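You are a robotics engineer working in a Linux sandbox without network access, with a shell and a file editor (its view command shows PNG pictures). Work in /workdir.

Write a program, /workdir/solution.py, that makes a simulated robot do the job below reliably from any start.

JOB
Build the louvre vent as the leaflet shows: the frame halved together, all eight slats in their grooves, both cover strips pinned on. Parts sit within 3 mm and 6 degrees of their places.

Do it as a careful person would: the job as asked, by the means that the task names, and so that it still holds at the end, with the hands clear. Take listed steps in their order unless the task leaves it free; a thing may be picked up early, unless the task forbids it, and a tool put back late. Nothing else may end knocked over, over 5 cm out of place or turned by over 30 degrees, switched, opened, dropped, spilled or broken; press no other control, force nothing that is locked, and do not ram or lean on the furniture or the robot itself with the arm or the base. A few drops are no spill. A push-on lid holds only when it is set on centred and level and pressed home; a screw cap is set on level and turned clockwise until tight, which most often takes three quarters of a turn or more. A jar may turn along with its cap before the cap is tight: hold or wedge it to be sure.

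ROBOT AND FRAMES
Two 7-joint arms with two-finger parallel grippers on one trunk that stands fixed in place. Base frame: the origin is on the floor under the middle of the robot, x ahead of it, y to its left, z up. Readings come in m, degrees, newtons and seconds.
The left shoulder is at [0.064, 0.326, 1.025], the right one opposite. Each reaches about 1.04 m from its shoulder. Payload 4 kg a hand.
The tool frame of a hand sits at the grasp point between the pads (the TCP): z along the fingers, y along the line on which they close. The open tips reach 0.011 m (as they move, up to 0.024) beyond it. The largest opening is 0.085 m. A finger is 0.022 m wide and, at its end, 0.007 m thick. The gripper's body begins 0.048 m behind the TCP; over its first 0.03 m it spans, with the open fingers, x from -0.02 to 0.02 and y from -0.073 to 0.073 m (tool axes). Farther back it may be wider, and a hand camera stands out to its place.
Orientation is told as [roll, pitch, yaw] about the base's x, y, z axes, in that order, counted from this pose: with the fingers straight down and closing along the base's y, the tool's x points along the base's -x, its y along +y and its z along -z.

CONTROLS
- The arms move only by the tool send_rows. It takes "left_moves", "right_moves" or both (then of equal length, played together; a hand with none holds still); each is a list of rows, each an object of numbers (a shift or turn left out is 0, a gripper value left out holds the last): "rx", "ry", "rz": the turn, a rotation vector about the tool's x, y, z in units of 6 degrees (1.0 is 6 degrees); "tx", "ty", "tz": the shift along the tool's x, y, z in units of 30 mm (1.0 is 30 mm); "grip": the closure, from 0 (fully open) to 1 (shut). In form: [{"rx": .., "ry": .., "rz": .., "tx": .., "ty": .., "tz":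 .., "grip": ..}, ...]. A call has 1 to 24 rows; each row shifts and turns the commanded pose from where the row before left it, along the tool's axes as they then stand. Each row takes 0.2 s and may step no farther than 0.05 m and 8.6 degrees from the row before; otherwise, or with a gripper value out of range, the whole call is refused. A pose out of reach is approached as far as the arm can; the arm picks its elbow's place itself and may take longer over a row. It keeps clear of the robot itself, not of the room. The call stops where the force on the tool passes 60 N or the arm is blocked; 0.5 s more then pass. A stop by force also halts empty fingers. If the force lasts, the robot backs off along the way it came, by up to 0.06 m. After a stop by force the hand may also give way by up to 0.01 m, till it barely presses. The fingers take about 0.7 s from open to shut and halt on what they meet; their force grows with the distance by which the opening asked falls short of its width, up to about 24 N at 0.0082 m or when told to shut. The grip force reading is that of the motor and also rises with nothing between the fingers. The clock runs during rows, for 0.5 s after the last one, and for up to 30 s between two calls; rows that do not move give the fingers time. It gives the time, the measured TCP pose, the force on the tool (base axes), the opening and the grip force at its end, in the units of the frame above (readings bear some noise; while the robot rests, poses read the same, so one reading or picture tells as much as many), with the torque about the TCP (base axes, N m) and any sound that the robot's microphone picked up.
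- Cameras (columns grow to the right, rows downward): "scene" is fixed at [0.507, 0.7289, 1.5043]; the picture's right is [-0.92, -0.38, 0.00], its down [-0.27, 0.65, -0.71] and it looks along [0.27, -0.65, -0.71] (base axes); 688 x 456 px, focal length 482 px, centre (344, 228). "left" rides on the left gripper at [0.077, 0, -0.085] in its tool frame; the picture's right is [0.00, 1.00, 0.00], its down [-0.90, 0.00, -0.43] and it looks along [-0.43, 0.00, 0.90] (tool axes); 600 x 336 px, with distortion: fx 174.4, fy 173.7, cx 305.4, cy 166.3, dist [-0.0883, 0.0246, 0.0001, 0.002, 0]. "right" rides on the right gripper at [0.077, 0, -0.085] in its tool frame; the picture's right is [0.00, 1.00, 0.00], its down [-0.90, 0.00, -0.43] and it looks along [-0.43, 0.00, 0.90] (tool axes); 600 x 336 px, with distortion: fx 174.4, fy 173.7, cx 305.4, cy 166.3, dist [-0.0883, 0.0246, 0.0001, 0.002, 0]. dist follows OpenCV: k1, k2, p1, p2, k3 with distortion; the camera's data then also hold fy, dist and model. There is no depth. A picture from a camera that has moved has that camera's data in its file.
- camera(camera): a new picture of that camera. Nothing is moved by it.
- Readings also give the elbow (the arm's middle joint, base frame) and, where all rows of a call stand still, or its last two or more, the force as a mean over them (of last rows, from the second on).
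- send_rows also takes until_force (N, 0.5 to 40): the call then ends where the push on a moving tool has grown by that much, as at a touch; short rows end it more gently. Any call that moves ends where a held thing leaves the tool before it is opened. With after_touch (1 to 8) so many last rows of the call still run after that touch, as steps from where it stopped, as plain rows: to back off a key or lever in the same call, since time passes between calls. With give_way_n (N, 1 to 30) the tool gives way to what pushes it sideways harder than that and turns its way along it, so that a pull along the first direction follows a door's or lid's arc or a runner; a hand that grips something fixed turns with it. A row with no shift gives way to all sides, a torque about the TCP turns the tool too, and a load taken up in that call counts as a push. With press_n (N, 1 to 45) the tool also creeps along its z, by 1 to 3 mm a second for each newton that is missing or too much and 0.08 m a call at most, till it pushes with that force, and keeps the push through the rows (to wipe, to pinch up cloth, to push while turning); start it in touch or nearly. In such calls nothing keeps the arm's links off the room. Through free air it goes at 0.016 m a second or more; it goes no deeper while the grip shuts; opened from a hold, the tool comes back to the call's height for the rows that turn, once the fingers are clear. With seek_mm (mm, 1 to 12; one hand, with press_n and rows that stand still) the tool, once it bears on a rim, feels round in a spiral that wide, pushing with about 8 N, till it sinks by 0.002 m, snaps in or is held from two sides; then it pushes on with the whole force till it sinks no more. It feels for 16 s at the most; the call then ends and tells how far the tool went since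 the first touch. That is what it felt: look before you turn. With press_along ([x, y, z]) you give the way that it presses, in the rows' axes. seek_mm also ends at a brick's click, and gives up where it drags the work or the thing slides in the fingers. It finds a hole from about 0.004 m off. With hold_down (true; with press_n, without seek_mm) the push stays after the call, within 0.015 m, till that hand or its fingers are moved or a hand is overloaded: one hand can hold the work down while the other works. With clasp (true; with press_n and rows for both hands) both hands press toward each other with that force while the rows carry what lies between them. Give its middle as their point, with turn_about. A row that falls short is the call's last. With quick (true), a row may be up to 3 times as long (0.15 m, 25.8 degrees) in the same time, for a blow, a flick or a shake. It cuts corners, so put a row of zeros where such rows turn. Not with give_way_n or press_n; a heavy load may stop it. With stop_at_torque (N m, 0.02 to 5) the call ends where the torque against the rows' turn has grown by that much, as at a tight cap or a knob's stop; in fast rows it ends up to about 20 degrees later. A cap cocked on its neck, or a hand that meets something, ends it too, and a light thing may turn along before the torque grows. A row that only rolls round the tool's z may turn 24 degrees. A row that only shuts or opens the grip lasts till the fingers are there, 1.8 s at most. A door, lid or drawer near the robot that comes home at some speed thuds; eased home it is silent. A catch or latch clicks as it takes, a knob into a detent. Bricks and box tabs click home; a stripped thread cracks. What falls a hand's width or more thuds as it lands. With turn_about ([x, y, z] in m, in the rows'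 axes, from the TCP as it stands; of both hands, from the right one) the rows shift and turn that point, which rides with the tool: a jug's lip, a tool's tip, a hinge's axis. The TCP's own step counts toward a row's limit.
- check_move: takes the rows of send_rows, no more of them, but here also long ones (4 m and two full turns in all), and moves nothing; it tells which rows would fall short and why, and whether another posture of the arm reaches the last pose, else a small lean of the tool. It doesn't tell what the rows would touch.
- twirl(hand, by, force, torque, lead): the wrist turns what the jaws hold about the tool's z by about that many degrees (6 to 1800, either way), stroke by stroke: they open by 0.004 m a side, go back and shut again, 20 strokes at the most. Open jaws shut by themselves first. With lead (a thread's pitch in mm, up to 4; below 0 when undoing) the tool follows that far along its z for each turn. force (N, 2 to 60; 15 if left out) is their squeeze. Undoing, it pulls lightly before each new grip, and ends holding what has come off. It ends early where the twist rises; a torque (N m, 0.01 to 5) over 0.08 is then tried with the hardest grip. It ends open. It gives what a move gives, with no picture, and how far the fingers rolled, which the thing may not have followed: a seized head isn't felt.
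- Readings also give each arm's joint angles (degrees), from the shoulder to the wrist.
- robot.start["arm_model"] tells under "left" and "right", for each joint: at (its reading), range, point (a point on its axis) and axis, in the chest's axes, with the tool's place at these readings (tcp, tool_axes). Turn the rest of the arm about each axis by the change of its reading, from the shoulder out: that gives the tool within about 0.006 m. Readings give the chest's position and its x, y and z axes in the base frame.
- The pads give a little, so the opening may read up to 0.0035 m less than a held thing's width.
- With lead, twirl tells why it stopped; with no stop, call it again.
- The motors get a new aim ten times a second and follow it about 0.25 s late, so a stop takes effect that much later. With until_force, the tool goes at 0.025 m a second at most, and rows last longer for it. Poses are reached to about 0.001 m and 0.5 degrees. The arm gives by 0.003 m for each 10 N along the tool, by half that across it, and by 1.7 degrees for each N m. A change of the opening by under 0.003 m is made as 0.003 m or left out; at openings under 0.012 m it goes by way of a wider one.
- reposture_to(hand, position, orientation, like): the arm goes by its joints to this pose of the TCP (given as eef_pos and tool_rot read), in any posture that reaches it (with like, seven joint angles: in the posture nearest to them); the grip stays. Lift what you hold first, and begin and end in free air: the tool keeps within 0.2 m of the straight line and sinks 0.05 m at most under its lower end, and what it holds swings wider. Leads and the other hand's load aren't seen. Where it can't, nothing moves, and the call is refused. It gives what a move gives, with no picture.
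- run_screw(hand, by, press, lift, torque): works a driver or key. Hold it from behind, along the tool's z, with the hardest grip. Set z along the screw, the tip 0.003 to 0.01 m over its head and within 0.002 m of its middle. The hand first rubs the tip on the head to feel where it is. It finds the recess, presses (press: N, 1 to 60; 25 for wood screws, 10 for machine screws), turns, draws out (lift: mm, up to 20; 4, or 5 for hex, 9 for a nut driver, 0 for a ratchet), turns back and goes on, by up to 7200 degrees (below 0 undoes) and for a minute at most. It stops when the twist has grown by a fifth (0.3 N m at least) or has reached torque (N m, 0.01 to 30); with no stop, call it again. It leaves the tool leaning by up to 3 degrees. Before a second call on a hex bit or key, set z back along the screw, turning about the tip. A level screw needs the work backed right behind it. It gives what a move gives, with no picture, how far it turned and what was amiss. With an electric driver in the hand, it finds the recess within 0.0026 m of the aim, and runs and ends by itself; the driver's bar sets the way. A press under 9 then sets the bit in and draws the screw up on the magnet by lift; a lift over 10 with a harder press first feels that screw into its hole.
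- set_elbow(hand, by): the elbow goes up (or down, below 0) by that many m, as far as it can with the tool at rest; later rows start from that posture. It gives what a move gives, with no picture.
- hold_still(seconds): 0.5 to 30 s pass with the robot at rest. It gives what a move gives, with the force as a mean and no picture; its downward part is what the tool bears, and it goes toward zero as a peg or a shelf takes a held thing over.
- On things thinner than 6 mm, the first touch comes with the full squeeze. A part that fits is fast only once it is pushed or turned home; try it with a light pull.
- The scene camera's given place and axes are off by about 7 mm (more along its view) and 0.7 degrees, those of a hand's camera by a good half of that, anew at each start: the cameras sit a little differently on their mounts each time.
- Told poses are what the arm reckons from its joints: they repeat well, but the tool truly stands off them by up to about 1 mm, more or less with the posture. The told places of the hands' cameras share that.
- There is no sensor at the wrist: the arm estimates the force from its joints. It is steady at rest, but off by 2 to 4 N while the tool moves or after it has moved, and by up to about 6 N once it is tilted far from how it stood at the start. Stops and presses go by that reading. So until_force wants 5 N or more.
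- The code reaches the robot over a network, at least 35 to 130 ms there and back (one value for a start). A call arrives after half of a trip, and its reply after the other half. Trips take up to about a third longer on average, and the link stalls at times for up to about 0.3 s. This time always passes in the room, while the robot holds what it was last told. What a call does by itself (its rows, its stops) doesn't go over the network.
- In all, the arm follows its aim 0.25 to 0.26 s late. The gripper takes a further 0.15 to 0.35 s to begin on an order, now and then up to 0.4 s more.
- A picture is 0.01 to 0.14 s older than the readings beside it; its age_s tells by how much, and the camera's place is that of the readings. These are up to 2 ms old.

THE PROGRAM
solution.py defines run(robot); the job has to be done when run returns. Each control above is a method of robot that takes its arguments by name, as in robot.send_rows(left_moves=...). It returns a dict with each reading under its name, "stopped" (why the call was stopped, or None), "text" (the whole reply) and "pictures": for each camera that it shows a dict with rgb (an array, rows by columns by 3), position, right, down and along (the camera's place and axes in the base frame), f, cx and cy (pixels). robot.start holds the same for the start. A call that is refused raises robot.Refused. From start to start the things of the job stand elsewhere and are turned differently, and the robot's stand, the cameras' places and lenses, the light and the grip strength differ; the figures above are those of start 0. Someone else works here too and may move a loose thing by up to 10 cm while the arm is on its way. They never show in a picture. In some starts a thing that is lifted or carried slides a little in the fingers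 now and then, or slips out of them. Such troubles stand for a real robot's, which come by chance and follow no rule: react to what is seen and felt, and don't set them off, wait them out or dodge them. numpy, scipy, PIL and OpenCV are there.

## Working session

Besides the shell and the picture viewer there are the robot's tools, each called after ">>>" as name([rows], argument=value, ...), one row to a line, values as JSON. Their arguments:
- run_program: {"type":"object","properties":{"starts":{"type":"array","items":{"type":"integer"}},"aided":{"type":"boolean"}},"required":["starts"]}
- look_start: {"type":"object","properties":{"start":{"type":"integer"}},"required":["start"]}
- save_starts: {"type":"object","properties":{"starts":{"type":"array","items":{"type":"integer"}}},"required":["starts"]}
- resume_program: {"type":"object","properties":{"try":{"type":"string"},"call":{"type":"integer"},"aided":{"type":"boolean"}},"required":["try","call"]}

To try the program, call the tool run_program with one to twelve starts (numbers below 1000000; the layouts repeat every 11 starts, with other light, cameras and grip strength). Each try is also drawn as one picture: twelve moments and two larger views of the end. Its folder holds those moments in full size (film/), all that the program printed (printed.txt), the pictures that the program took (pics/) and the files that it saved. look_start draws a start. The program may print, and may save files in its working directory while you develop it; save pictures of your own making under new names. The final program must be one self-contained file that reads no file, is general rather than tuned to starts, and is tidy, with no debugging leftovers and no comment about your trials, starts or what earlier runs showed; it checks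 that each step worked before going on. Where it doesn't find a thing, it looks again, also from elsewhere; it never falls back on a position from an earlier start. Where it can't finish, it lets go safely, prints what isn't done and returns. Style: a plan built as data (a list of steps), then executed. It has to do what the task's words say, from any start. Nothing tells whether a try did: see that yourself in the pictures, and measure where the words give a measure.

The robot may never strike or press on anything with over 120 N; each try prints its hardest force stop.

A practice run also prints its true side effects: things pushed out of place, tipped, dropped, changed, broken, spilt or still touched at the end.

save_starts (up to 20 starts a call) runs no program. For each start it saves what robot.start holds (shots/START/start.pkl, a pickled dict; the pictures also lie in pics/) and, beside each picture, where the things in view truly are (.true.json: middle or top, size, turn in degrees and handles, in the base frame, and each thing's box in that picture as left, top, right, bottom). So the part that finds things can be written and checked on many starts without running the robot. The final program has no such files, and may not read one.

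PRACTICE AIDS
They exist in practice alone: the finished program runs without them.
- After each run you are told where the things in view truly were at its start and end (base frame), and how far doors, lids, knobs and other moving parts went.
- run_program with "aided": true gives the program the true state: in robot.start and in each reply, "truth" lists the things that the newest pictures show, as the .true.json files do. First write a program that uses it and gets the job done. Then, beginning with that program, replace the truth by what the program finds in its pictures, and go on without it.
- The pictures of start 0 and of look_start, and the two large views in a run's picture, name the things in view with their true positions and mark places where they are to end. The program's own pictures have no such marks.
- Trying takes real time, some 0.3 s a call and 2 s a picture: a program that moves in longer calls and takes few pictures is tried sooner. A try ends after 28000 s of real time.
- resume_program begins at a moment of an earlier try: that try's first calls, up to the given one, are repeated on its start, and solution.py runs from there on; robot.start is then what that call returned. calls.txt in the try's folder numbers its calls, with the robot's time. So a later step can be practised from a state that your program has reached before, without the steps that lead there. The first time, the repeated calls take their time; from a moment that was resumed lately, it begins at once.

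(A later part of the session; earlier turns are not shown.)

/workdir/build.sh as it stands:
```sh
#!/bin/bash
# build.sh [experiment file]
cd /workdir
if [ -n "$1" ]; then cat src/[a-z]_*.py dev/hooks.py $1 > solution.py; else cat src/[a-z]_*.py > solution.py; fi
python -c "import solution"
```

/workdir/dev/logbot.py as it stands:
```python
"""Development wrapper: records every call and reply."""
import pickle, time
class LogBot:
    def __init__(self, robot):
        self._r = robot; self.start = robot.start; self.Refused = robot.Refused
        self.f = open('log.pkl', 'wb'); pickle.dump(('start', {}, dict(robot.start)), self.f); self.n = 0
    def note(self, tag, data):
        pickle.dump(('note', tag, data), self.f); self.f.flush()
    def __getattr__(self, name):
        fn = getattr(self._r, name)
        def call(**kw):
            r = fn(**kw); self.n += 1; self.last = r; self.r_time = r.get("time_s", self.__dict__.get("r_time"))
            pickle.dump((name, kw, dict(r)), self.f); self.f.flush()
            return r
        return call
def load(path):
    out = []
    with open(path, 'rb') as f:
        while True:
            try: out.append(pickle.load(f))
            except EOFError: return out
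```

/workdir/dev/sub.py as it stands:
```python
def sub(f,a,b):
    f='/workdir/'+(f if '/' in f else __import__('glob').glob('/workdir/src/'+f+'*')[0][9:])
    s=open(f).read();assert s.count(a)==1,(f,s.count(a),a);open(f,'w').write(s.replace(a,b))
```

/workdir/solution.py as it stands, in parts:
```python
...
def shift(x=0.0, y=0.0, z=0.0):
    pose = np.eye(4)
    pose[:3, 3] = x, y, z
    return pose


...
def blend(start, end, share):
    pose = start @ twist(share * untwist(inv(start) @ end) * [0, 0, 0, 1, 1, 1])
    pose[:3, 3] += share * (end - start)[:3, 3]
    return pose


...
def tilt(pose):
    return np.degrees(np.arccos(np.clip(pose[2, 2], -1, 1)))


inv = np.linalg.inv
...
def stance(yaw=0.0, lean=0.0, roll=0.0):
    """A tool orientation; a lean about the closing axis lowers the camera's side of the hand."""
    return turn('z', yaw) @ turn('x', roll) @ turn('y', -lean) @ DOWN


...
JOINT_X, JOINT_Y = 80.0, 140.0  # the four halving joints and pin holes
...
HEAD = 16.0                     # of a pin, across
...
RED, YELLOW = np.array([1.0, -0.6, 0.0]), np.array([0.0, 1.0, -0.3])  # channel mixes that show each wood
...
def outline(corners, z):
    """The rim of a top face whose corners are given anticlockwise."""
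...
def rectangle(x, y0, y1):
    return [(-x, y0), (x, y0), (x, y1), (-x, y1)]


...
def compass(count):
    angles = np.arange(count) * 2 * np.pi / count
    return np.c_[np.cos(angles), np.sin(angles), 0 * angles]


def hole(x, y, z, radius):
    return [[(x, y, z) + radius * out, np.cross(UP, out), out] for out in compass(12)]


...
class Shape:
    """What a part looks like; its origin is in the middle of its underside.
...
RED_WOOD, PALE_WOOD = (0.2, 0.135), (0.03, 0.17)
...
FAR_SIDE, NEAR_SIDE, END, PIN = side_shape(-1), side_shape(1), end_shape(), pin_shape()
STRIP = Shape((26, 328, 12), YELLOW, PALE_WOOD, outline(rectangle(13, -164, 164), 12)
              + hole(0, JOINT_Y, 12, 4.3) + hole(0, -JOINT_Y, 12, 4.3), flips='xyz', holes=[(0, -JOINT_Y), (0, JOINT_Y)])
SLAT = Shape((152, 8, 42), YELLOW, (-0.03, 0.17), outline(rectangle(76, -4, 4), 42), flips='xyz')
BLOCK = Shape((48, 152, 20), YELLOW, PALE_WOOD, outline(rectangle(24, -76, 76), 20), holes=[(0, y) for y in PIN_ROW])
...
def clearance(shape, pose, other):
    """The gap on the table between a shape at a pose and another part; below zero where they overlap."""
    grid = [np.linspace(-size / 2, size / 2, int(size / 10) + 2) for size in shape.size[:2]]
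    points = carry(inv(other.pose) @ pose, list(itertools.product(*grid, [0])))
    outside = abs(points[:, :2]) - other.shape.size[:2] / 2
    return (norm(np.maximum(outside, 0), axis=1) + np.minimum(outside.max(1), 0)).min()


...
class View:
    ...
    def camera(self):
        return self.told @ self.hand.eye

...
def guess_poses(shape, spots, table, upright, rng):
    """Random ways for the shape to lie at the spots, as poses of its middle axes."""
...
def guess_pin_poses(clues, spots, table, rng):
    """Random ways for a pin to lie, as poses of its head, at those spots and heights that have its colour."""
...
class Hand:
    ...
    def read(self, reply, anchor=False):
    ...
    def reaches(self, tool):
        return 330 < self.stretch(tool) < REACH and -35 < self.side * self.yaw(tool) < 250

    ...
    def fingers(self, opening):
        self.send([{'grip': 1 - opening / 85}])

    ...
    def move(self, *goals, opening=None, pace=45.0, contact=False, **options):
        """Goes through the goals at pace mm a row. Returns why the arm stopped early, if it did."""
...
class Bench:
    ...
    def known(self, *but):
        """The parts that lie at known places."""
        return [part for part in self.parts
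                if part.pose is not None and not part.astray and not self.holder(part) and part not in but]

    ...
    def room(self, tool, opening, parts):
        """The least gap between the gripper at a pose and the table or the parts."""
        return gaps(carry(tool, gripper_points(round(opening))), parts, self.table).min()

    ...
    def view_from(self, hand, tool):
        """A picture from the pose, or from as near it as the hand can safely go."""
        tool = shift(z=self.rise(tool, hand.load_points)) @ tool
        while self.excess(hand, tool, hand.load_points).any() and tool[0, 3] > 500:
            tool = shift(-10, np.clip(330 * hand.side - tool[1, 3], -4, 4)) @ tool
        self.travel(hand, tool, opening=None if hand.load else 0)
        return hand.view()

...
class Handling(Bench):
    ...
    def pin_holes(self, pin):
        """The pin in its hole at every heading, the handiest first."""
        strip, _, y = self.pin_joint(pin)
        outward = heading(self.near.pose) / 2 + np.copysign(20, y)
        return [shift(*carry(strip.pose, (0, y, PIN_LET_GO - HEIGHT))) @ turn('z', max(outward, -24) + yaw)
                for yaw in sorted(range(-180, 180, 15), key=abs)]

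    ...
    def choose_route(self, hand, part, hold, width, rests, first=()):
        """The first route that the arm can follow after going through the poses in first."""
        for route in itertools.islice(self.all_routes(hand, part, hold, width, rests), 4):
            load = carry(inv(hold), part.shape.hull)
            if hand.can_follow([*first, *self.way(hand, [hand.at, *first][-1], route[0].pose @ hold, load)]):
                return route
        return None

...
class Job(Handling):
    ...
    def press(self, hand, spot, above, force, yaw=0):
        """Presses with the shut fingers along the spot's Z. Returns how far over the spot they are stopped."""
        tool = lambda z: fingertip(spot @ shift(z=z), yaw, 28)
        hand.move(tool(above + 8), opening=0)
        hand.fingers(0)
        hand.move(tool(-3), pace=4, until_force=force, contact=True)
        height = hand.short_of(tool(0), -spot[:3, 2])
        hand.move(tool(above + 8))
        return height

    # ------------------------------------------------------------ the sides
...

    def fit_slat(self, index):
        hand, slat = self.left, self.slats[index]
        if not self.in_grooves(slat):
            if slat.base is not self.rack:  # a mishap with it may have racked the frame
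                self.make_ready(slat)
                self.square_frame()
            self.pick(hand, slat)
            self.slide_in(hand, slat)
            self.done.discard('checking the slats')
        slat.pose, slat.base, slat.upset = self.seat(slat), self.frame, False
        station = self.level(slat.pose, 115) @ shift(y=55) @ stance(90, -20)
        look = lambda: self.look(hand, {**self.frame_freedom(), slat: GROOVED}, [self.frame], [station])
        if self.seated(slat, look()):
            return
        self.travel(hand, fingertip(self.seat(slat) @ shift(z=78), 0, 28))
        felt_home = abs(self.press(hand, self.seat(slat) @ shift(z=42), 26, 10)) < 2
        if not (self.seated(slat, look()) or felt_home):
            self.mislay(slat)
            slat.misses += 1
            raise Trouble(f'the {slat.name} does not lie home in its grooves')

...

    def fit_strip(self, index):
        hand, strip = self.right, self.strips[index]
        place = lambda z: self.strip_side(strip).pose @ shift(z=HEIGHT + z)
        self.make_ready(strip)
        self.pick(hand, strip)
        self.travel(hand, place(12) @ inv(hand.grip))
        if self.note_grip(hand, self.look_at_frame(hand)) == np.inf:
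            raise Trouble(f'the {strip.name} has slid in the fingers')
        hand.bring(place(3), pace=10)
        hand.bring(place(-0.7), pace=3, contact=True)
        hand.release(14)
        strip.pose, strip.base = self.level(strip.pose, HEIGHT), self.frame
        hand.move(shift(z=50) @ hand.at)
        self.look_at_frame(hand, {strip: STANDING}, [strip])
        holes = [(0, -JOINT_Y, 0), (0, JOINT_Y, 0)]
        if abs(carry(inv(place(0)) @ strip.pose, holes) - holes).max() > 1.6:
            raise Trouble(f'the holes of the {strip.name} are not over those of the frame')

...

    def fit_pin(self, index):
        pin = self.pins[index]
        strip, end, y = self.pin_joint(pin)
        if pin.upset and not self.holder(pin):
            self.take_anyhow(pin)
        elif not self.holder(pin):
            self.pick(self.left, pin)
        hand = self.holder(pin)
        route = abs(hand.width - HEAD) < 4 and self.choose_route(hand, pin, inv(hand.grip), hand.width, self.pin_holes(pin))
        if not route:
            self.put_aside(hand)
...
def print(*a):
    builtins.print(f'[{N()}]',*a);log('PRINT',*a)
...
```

View /workdir/runs/042_start50/film.png

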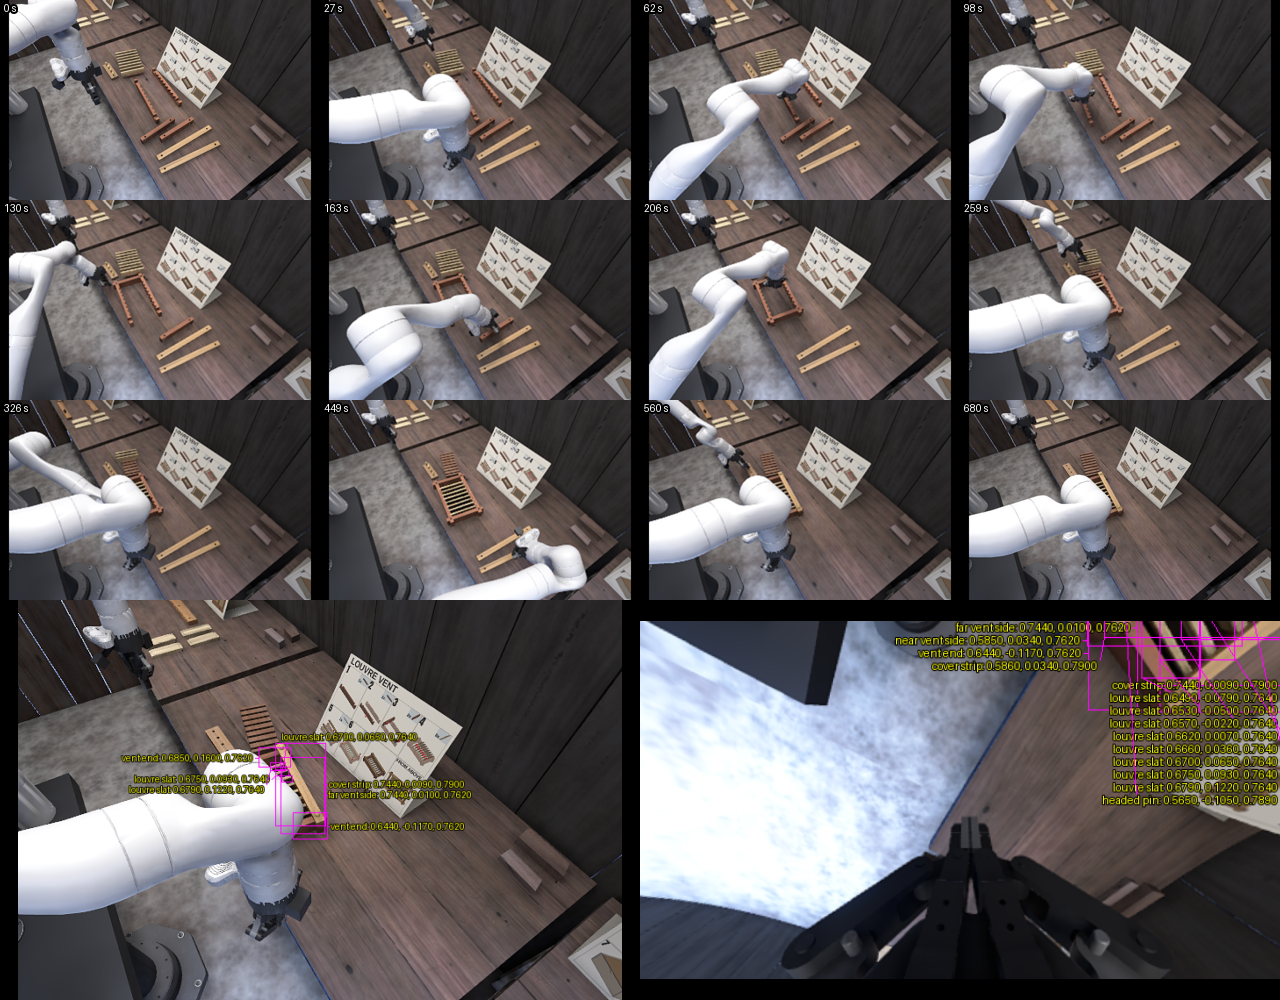

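```bash
cd /workdir && for s in 50 51 57 58 60; do echo "== $s"; grep -E "slipped|SEARCH|STANDS_READY|has slid|holes of|NOTE_GRIP [3-9]|NOTE_GRIP inf|NOTE_GRIP [1-9][0-9]" runs/042_start$s/dev.txt | cut -c1-130 | head -14; done; for s in 54 56 57 60; do n=$(grep "holes of" runs/042_start$s/dev.txt | head -1 | tr -d '[]' | cut -d' ' -f1); echo "== $s"; ./lg 042_start$s $((n-12)) $n fits | grep "strip" | cut -c1-150; done
```

```text
== 50
[38] NOTE_GRIP 3.1
[64] NOTE_GRIP 3.5
[106] NOTE_GRIP 3.3
[275] PRINT cover strip 1: the cover strip 1 slipped out of the fingers
[286] SEARCH 5 80000 share 0.69 [ 739.45 -353.97  745.85] tilt 179 7s TRUE [-1.   1.6 -0.1]
[286] STANDS_READY True
[293] NOTE_GRIP 10.6
[305] NOTE_GRIP 4.3
[407] PRINT pin 4: the pin 4 slipped out of the fingers
[417] SEARCH 5 80000 share 0.40 [621.98 380.86 770.86] tilt 3 5s TRUE [ 0.2  0.8 -1.9]
[417] STANDS_READY False
== 51
[268] PRINT cover strip 1: the cover strip 1 slipped out of the fingers
[279] SEARCH 5 80000 share 0.66 [ 729.21 -336.97  746.41] tilt 178 7s TRUE [-0.  -0.2  0.4]
[279] STANDS_READY True
== 57
[51] NOTE_GRIP 3.9
[117] PRINT slat 1: the slat 1 slipped out of the fingers
[127] SEARCH 5 80000 share 0.61 [712.51 195.9  755.13] tilt 58 6s TRUE [ 0.4  0.5 -1.4]
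[127] STANDS_READY False
[231] NOTE_GRIP 3.6
[231] PRINT slat 6: the slat 6 has slid in the fingers
[344] NOTE_GRIP 5.0
[349] PRINT cover strip 2: the holes of the cover strip 2 are not over those of the frame
[355] PRINT cover strip 2: the cover strip 2 slipped out of the fingers
[366] SEARCH 5 80000 share 0.43 [594.74  11.62 791.25] tilt 5 7s TRUE [ 0.1  0.4 -1.3]
[366] STANDS_READY True
[436] PRINT pin 2: the pin 2 slipped out of the fingers
[446] SEARCH 5 80000 share 0.36 [612.29 271.33 790.24] tilt 171 5s TRUE [ 25.4 -25.9  23.6] BIG at [0.613, 0.309, 0.769] yaw -89.0
[446] STANDS_READY False
== 58
[51] NOTE_GRIP 4.7
[93] NOTE_GRIP 5.7
[219] PRINT slat 7: the slat 7 has slid in the fingers
[242] PRINT slat 7: the slat 7 slipped out of the fingers
[252] SEARCH 5 80000 share 0.22 [658.29 114.02 788.43] tilt 84 6s TRUE [-0.7 -0.5  1. ]
[262] SEARCH 5 30000 share 0.25 [658.59 115.46 788.06] tilt 90 4s TRUE [-0.4 -0.1 -0.4]
[262] STANDS_READY False
[353] NOTE_GRIP 7.4
== 60
[176] PRINT slat 4: the slat 4 slipped out of the fingers
[186] SEARCH 5 80000 share 0.39 [733.89 293.39 768.73] tilt 1 6s TRUE [-0.2  0.4  0.3]
[196] SEARCH 5 30000 share 0.42 [733.73 293.01 768.65] tilt 0 5s TRUE [-0.3 -0.   0.4]
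[196] STANDS_READY True
[265] PRINT slat 8: the slat 8 has slid in the fingers
[319] NOTE_GRIP 9.2
[324] PRINT cover strip 2: the holes of the cover strip 2 are not over those of the frame
== 54
[232] ---- begin cover strip 1
[234]        cover strip 1  [ 0.32  0.52 -0.   -0.   -0.   -0.  ] [[94, 94], [11, 11]]  TRUE [-0.9 -1.1  0.2]
[239]        cover strip 1 HELD [ 0.31 -0.48 -0.86  0.45  0.05 -0.08] [[43, 44], [3, 3]]  TRUE [-0.4 -0.2  1.7]
[244]        cover strip 1  [ 0.99 -0.84 -0.    0.    0.    0.48] [[92, 93], [11, 11]]  TRUE [-0.1 -0.1  0.2]
[244] PRINT cover strip 1: the holes of the cover strip 1 are not over those of the frame
[244] ---- begin cover strip 1
== 56
[274]        cover strip 1  [ 0.14 -0.59 -0.   -0.    0.    0.09] [[99, 101], [11, 11]]  TRUE [-0.4  0.6  0.3]
[274] ==== cover strip 1
[274] ---- begin cover strip 2
[276]        cover strip 2  [ 0.75 -1.28 -0.   -0.    0.   -0.07] [[101, 101], [11, 11]]  TRUE [-0.7  1.2  0.3]
[281]        cover strip 1  [ 0.25 -0.33  0.   -0.   -0.    0.13] [[85, 85], [3, 3]]  TRUE [-0.6  0.9  0.3]
[281]        cover strip 2 HELD [ 0.04 -0.   -1.73 -0.09  0.01 -0.38] [[42, 42], [0, 0]]  TRUE [-0.5  1.6  2.2] BIG at [0.584, 0.036, 0.802] yaw 81.0 
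[286]        cover strip 1  [-0.78 -0.17  0.   -0.   -0.    0.03] [[90, 90], [11, 11]]  TRUE [0.1 1.1 0.3]
[286]        cover strip 2  [-0.8   0.22 -0.   -0.   -0.   -0.31] [[98, 101], [11, 11]]  TRUE [0.8 1.3 0.3]
[286] PRINT cover strip 2: the holes of the cover strip 2 are not over those of the frame
[286] ---- begin cover strip 2
== 57
[337]        cover strip 1  [-0.84  0.18 -0.   -0.    0.    0.06] [[95, 97], [11, 11]]  TRUE [ 0.4 -0.6 -0.4]
[337] ==== cover strip 1
[337] ---- begin cover strip 2
[339]        cover strip 2  [-0.33 -1.2  -0.   -0.    0.    0.06] [[99, 99], [11, 11]]  TRUE [ 0.1  0.3 -0.4]
[344]        cover strip 1  [ 0.98 -0.09  0.    0.   -0.    0.12] [[94, 94], [6, 6]]  TRUE [-0.5 -0.5 -0.4]
[344]        cover strip 2 HELD [-0.17  3.21 -0.88 -0.98 -0.04  0.02] [[45, 45], [3, 3]]  TRUE [-0.4 -2.1 -0.1]
[349]        cover strip 1  [-0.72 -0.25  0.   -0.   -0.   -0.05] [[94, 94], [11, 11]]  TRUE [ 0.2 -0.2 -0.4]
[349]        cover strip 2  [-0.09 -3.   -0.   -0.   -0.    0.19] [[94, 98], [11, 11]]  TRUE [ 0.3 -0.3 -0.4]
[349] PRINT cover strip 2: the holes of the cover strip 2 are not over those of the frame
[349] ---- begin cover strip 2
== 60
[312]        cover strip 1  [ 0.13  0.08 -0.   -0.    0.    0.19] [[93, 95], [11, 11]]  TRUE [ 0.2 -0.4  0.2]
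[312] ==== cover strip 1
[312] ---- begin cover strip 2
[314]        cover strip 2  [ 0.15 -0.02 -0.   -0.    0.    0.11] [[96, 96], [11, 11]]  TRUE [ 0.7 -0.   0.2]
[319]        cover strip 1  [-0.08 -0.59  0.   -0.   -0.    0.11] [[66, 84], [6, 6]]  TRUE [0.3 0.2 0.2]
[319]        cover strip 2 HELD [ 0.04  1.3  -3.76 -1.86  0.01 -0.12] [[45, 48], [3, 3]]  TRUE [ 0.3 -1.2  1.4]
[324]        cover strip 1  [ 0.01  0.37  0.   -0.   -0.   -0.08] [[74, 85], [10, 11]]  TRUE [ 0.3 -0.2  0.2]
[324]        cover strip 2  [-0.23 -1.61 -0.   -0.   -0.    0.13] [[92, 95], [11, 11]]  TRUE [ 0.3 -0.2  0.2]
[324] PRINT cover strip 2: the holes of the cover strip 2 are not over those of the frame
[324] ---- begin cover strip 2
```

```bash
cd /workdir && echo "== 54"; grep -E "begin pin|SINK|PRESS|CHOOSE_R" runs/042_start54/dev.txt | tail -22 | cut -c1-100; for s in 50 51 52 53 55 56 57 58 59 60; do echo -n "$s: "; grep -h "SINK" runs/042_start$s/dev.txt | sed 's/^\[[0-9]*\] SINK//; s/[0-9]*s$//' | tr -d '\n' | tr -s ' '; echo; done
```

```text
== 54
[81] PRESS 0.2
[106] PRESS -0.1
[268] ---- begin pin 1
[275] CHOOSE_ROUTE [array([ 721., -153.,  777.])]
[310] SINK [-1.7  0. ] 62s
[317] PRESS 0.6 6s
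[317] ---- begin pin 2
[323] CHOOSE_ROUTE [array([780., 121., 777.])]
[390] SINK [-2.12  2.12] 178s
[397] PRESS 0.5 7s
[397] ---- begin pin 3
[403] CHOOSE_ROUTE [array([ 564., -119.,  777.])]
[420] SINK [0. 0.] 13s
[427] PRESS 0.2 7s
[427] ---- begin pin 4
[433] CHOOSE_ROUTE [array([623., 155., 777.])]
[465] SINK [-0.85  1.47] 69s
[472] PRESS 0.9 8s
50:  [0. 0.] [0. 0.] [0. 0.] [0. 0.] 
51:  [0. 0.] [0. 0.] [-0.85 1.47] [0. 0.] 
52:  [0. 0.] [0. 0.] [0. 0.] [0. 0.] 
53:  [0. 0.] [0. 0.] [0. 0.] [0. 0.] 
55:  [0. 0.] [0. 0.] [0. 0.] [0. 0.] 
56:  [0. 0.] [0. 0.] [0. 0.] [0. 0.] 
57:  [-1.7 0. ] [0. 0.] [0. 0.] [0. 0.] 
58:  [0. 0.] [0. 0.] [0. 0.] [0. 0.] 
59:  [-0.85 1.47] [-1.7 0. ] [0. 0.] [-0.85 1.47] 
60:  [0. 0.] [0. 0.] [0. 0.] [0. 0.] 
```

```bash
cd /workdir && ./build.sh && awk 'length>120{print FILENAME":"FNR": "length}' src/* | wc -l; awk 'length>120{print FILENAME":"FNR":"$0}' src/*; python -m pyflakes solution.py 2>&1 | head; python - <<'E'
import ast,re
s=open('/workdir/solution.py').read();t=ast.parse(s)
names={n.name for n in ast.walk(t) if isinstance(n,(ast.FunctionDef,ast.ClassDef))}|{x.id for n in t.body if isinstance(n,ast.Assign) for g in n.targets for x in ast.walk(g) if isinstance(x,ast.Name)}
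print([n for n in names if len(re.findall(r'\b'+n+r'\b',s))<2])
E
```

```text
23
src/b_parts.py:142:              + hole(0, JOINT_Y, 12, 4.3) + hole(0, -JOINT_Y, 12, 4.3), flips='xyz', holes=[(0, -JOINT_Y), (0, JOINT_Y)])
src/b_parts.py:148:LEAFLET = Shape((200, 430, 270), None, (0, 0), boxes=[[(15 * k - 100, -215, 45 * k), (100, 215, 45 * k + 45)] for k in range(6)],
src/d_vision.py:18:    return [[(x, side * y, z) for x in (-half, half) for y, z in corners] for half, corners in pieces for side in (-1, 1)]
src/d_vision.py:233:    solid = np.any([(low[long] < spots) & (spots < high[long]) for low, high in shape.boxes if high[2] == shape.size[2]], 0)
src/d_vision.py:235:    along = lambda image, kernel: cv2.filter2D(image, -1, (kernel / kernel.sum())[:, None], borderType=cv2.BORDER_CONSTANT)
src/d_wsearch.py:11:    rays = np.c_[cv2.undistortPoints(pixels, matrix, np.array(lens['dist']))[:, 0], np.ones(len(pixels))] @ camera[:3, :3].T
src/d_wsearch.py:76:        colour[:, edge] = ((dy * dy - dx * dx) * cosine[:, edge] - 2 * dx * dy * sine[:, edge]) / (dx * dx + dy * dy + 1e-9) - 0.2
src/d_wsearch.py:134:    poses = guess_pin_poses(clues, spots, table, rng) if shape is PIN else guess_poses(shape, spots, table, upright, rng)
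src/d_wsearch.py:148:            steps = step * stride * rng.normal(size=size) * rng.choice([0, 0.4, 1.2], size) * (np.arange(tries) > 0)[:, None]
src/e_pinch.py:57:    centred = [(shift(z=31) @ stance(0, lean), HEAD, 0.01 * abs(lean)) for lean in (50, 35, 20, 0, -15, -30, -45, -60, -75, -90)]
src/e_pinch.py:58:    centred += [(shift(z=z) @ stance(0, lean), 7.5, 1.2) for z in (5, 11) for lean in (90, 115, 140, 180, -140, -115, -90)]
src/f_bench.py:173:        return [self.view_from(hand, shift(*self.rng.uniform(-wander, wander, 2)) @ shift(x, y, self.table + z) @ stance(*angles))
src/g_handling.py:5:Leg = namedtuple('Leg', 'pose hold rest')  # a held part goes to pose; there the other hand takes it at hold, or it rests
src/g_handling.py:37:        """After a look: takes on where the load was seen. Returns how far its nearer corners have slid in the fingers."""
src/g_handling.py:92:                if tilt(tool) > 80 and hand.reaches(tool) and self.room(shift(z=2) @ tool, width + 10, self.known(part)) > 1.5:
src/g_handling.py:104:            for posture, x in itertools.product((stance(0, 22), stance(180, -22)), sorted(held_at + [-48, 48], key=abs)):
src/g_handling.py:125:        """The hand and the pinch that take the part most surely as it lies; a pin by its head if it can go straight home."""
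src/g_handling.py:141:        options = [(pinch.merit + 3 * np.cos(np.radians(180 - tilt(part.pose @ pinch.approach))) + self.rng.normal(0, 0.15),
src/g_handling.py:142:                    hand, pinch) for pinch in pinches for hand in self.hands if hand.reaches(part.pose @ pinch.approach)]
src/g_handling.py:172:                 for way in carry(turn('z', heading(middle)), compass(12)) if middle[0, 3] + distance * way[0] > self.edge + 40]
src/g_handling.py:273:            laden = [hand for hand in self.hands if hand.load and not (hand.load.shape is PIN and hand.load.name == coming)]
src/h_job.py:59:        if any(clearance(side.shape, blend(start, goal(), share), thing) < 5 for share in np.linspace(0.1, 1, 7) for thing in things):
src/h_job.py:250:        route = abs(hand.width - HEAD) < 4 and self.choose_route(hand, pin, inv(hand.grip), hand.width, self.pin_holes(pin))
python3.13: No module named pyflakes
[]
```

```bash
cd /workdir && rm -rf src_v6 && cp -r src src_v6 && cp solution.py /tmp/before.py && python - <<'E'
import sys;sys.path.insert(0,'dev')
from sub import sub
sub('b_',"""STRIP = Shape((26, 328, 12), YELLOW, PALE_WOOD, outline(rectangle(13, -164, 164), 12)
              + hole(0, JOINT_Y, 12, 4.3) + hole(0, -JOINT_Y, 12, 4.3), flips='xyz', holes=[(0, -JOINT_Y), (0, JOINT_Y)])""",
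"""STRIP = Shape((26, 328, 12), YELLOW, PALE_WOOD,
              outline(rectangle(13, -164, 164), 12) + hole(0, JOINT_Y, 12, 4.3) + hole(0, -JOINT_Y, 12, 4.3),
              flips='xyz', holes=[(0, -JOINT_Y), (0, JOINT_Y)])""")
sub('b_',"""LEAFLET = Shape((200, 430, 270), None, (0, 0), boxes=[[(15 * k - 100, -215, 45 * k), (100, 215, 45 * k + 45)] for k in range(6)],
                skin=())  # it leans back from its foot""",
"""LEAFLET = Shape((200, 430, 270), None, (0, 0),  # it leans back from its foot
                boxes=[[(15 * k - 100, -215, 45 * k), (100, 215, 45 * k + 45)] for k in range(6)], skin=())""")
sub('d_v',"""for y, z in corners] for half, corners in pieces for side in (-1, 1)]""","""for y, z in corners]
            for half, corners in pieces for side in (-1, 1)]""")
sub('d_v',"""(spots < high[long]) for low, high in shape.boxes if high[2] == shape.size[2]], 0)""","""(spots < high[long])
                    for low, high in shape.boxes if high[2] == shape.size[2]], 0)""")
sub('d_v',"""(kernel / kernel.sum())[:, None], borderType=cv2.BORDER_CONSTANT)""","""(kernel / kernel.sum())[:, None],
                                               borderType=cv2.BORDER_CONSTANT)""")
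sub('d_w',"""    rays = np.c_[cv2.undistortPoints(pixels, matrix, np.array(lens['dist']))[:, 0], np.ones(len(pixels))] @ camera[:3, :3].T
""","""    slopes = cv2.undistortPoints(pixels, matrix, np.array(lens['dist']))[:, 0]
    rays = np.c_[slopes, np.ones(len(pixels))] @ camera[:3, :3].T
""")
sub('d_w',"""        colour[:, edge] = ((dy * dy - dx * dx) * cosine[:, edge] - 2 * dx * dy * sine[:, edge]) / (dx * dx + dy * dy + 1e-9) - 0.2
""","""        aligned = (dy * dy - dx * dx) * cosine[:, edge] - 2 * dx * dy * sine[:, edge]
        colour[:, edge] = aligned / (dx * dx + dy * dy + 1e-9) - 0.2
""")
sub('d_w',"""    poses = guess_pin_poses(clues, spots, table, rng) if shape is PIN else guess_poses(shape, spots, table, upright, rng)
""","""    poses = (guess_pin_poses(clues, spots, table, rng) if shape is PIN
             else guess_poses(shape, spots, table, upright, rng))
""")
sub('d_w',"""            steps = step * stride * rng.normal(size=size) * rng.choice([0, 0.4, 1.2], size) * (np.arange(tries) > 0)[:, None]
""","""            steps = step * stride * rng.normal(size=size) * rng.choice([0, 0.4, 1.2], size)
            steps[:, 0] = 0
""")
sub('e_p',"""HEAD, 0.01 * abs(lean)) for lean in (50, 35""","""HEAD, 0.01 * abs(lean))
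               for lean in (50, 35""")
sub('e_p',"""7.5, 1.2) for z in (5, 11)""","""7.5, 1.2)
                for z in (5, 11)""")
sub('f_',"""        return [self.view_from(hand, shift(*self.rng.uniform(-wander, wander, 2)) @ shift(x, y, self.table + z) @ stance(*angles))
""","""        aside = lambda: shift(*self.rng.uniform(-wander, wander, 2))
        return [self.view_from(hand, aside() @ shift(x, y, self.table + z) @ stance(*angles))
""")
sub('g_',"""Leg = namedtuple('Leg', 'pose hold rest')  # a held part goes to pose; there the other hand takes it at hold, or it rests
""","""Leg = namedtuple('Leg', 'pose hold rest')  # a held part goes to pose, to be taken over at hold or to rest there
""")
sub('g_','''"""After a look: takes on where the load was seen. Returns how far its nearer corners have slid in the fingers."""''',
'''"""After a look: takes on where the load was seen. Returns how far its nearer corners have slid."""''')
sub('g_',"""                if tilt(tool) > 80 and hand.reaches(tool) and self.room(shift(z=2) @ tool, width + 10, self.known(part)) > 1.5:
""","""                if (tilt(tool) > 80 and hand.reaches(tool)
                        and self.room(shift(z=2) @ tool, width + 10, self.known(part)) > 1.5):
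""")
sub('g_',"""            for posture, x in itertools.product((stance(0, 22), stance(180, -22)), sorted(held_at + [-48, 48], key=abs)):
""","""            beside = sorted(held_at + [-48, 48], key=abs)
            for posture, x in itertools.product((stance(0, 22), stance(180, -22)), beside):
""")
sub('g_','''"""The hand and the pinch that take the part most surely as it lies; a pin by its head if it can go straight home."""''',
'''"""The hand and the pinch that take the part most surely as it lies; a pin by its head if that leads home."""''')
sub('g_',"""        options = [(pinch.merit + 3 * np.cos(np.radians(180 - tilt(part.pose @ pinch.approach))) + self.rng.normal(0, 0.15),
                    hand, pinch) for pinch in pinches for hand in self.hands if hand.reaches(part.pose @ pinch.approach)]
""","""        options = [(pinch.merit - 3 * (part.pose @ pinch.approach)[2, 2] + self.rng.normal(0, 0.15), hand, pinch)
                   for pinch in pinches for hand in self.hands if hand.reaches(part.pose @ pinch.approach)]
""")
sub('g_',"""compass(12)) if middle[0, 3] + distance""","""compass(12))
                 if middle[0, 3] + distance""")
sub('g_',"""            laden = [hand for hand in self.hands if hand.load and not""","""            laden = [hand for hand in self.hands
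                     if hand.load and not""")
sub('h_',"""        if any(clearance(side.shape, blend(start, goal(), share), thing) < 5 for share in np.linspace(0.1, 1, 7) for thing in things):
""","""        if any(clearance(side.shape, blend(start, goal(), share), thing) < 5
               for share in np.linspace(0.1, 1, 7) for thing in things):
""")
sub('h_',"""        route = abs(hand.width - HEAD) < 4 and self.choose_route(hand, pin, inv(hand.grip), hand.width, self.pin_holes(pin))
""","""        by_head = abs(hand.width - HEAD) < 4
        route = by_head and self.choose_route(hand, pin, inv(hand.grip), hand.width, self.pin_holes(pin))
""")
sub('h_',"""        hand.move(tool(above + 8))
        return height
""","""        hand.move(tool(above + 8))
        return height
""")
sub('h_',"""    def fit_slat(self, index):
""","""    def fit_slat(self, index):
        \"\"\"Fits a slat unless it is in its grooves. If it doesn't clearly show to be home, it is pressed and felt.\"\"\"
""")
sub('h_',"""    def fit_strip(self, index):
""","""    def fit_strip(self, index):
        \"\"\"Lays a cover strip on its side with its holes over those of the ends.\"\"\"
""")
sub('h_',"""    def fit_pin(self, index):
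""","""    def fit_pin(self, index):
        \"\"\"Feels a pin through the strip into the end, lets it drop and presses it home.\"\"\"
""")
E
./build.sh && awk 'length>120{print FILENAME":"FNR":"$0}' src/*; python - <<'E'
import ast,difflib
a,b=[ast.unparse(ast.parse(open(f).read())).splitlines() for f in('/tmp/before.py','/workdir/solution.py')]
for l in difflib.unified_diff(a,b,n=0,lineterm=''):
    if l[0] in'+-':print(l[:190])
E
wc -l solution.py; grep -n -i "debug\|start [0-9]\|trial\b\|run [0-9]\|open(" solution.py
```

```text
--- 
+++ 
-    rays = np.c_[cv2.undistortPoints(pixels, matrix, np.array(lens['dist']))[:, 0], np.ones(len(pixels))] @ camera[:3, :3].T
+    slopes = cv2.undistortPoints(pixels, matrix, np.array(lens['dist']))[:, 0]
+    rays = np.c_[slopes, np.ones(len(pixels))] @ camera[:3, :3].T
-        colour[:, edge] = ((dy * dy - dx * dx) * cosine[:, edge] - 2 * dx * dy * sine[:, edge]) / (dx * dx + dy * dy + 1e-09) - 0.2
+        aligned = (dy * dy - dx * dx) * cosine[:, edge] - 2 * dx * dy * sine[:, edge]
+        colour[:, edge] = aligned / (dx * dx + dy * dy + 1e-09) - 0.2
-            steps = step * stride * rng.normal(size=size) * rng.choice([0, 0.4, 1.2], size) * (np.arange(tries) > 0)[:, None]
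+            steps = step * stride * rng.normal(size=size) * rng.choice([0, 0.4, 1.2], size)
+            steps[:, 0] = 0
-        return [self.view_from(hand, shift(*self.rng.uniform(-wander, wander, 2)) @ shift(x, y, self.table + z) @ stance(*angles)) for hand in (self.right, self.left) for x, y, z, *angles i
+        aside = lambda: shift(*self.rng.uniform(-wander, wander, 2))
+        return [self.view_from(hand, aside() @ shift(x, y, self.table + z) @ stance(*angles)) for hand in (self.right, self.left) for x, y, z, *angles in TOUR[hand.name]]
-        """After a look: takes on where the load was seen. Returns how far its nearer corners have slid in the fingers."""
+        """After a look: takes on where the load was seen. Returns how far its nearer corners have slid."""
-            for posture, x in itertools.product((stance(0, 22), stance(180, -22)), sorted(held_at + [-48, 48], key=abs)):
+            beside = sorted(held_at + [-48, 48], key=abs)
+            for posture, x in itertools.product((stance(0, 22), stance(180, -22)), beside):
-        """The hand and the pinch that take the part most surely as it lies; a pin by its head if it can go straight home."""
+        """The hand and the pinch that take the part most surely as it lies; a pin by its head if that leads home."""
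-        options = [(pinch.merit + 3 * np.cos(np.radians(180 - tilt(part.pose @ pinch.approach))) + self.rng.normal(0, 0.15), hand, pinch) for pinch in pinches for hand in self.hands if hand
+        options = [(pinch.merit - 3 * (part.pose @ pinch.approach)[2, 2] + self.rng.normal(0, 0.15), hand, pinch) for pinch in pinches for hand in self.hands if hand.reaches(part.pose @ pin
+        """Fits a slat unless it is in its grooves. If it doesn't clearly show to be home, it is pressed and felt."""
+        """Lays a cover strip on its side with its holes over those of the ends."""
+        """Feels a pin through the strip into the end, lets it drop and presses it home."""
-        route = abs(hand.width - HEAD) < 4 and self.choose_route(hand, pin, inv(hand.grip), hand.width, self.pin_holes(pin))
+        by_head = abs(hand.width - HEAD) < 4
+        route = by_head and self.choose_route(hand, pin, inv(hand.grip), hand.width, self.pin_holes(pin))
1885 solution.py
1225:                trial = Part('', shape, self.level(pose))
1226:                return fit(views, {trial: STANDING}, known + [trial])[trial][1, 0]
```

```bash
cd /workdir && ls && cat build.sh && grep -n "trial" solution.py; grep -n "mishaps\|except " solution.py
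```

```text
build.sh
dev
dev.txt
fits.py
lg
mont.py
pics
runs
shots
solution.py
src
src_v1
src_v2
src_v3
src_v4
src_v5
src_v6
start0
v
#!/bin/bash
# build.sh [experiment file]
cd /workdir
if [ -n "$1" ]; then cat src/[a-z]_*.py dev/hooks.py $1 > solution.py; else cat src/[a-z]_*.py > solution.py; fi
python -c "import solution"
696:            trials = np.repeat(poses, tries, 0) @ changes
697:            scores = rate(trials, rows, blur < 4).reshape(size[:2])
698:            poses = trials.reshape(-1, tries, 4, 4)[np.arange(len(poses)), scores.argmax(1)]
1225:                trial = Part('', shape, self.level(pose))
1226:                return fit(views, {trial: STANDING}, known + [trial])[trial][1, 0]
784:        except self.robot.Refused:
1844:                    except (Trouble, hand.robot.Refused) as trouble:
1865:def execute(job, plan, mishaps):
1878:        except mishaps as trouble:
```

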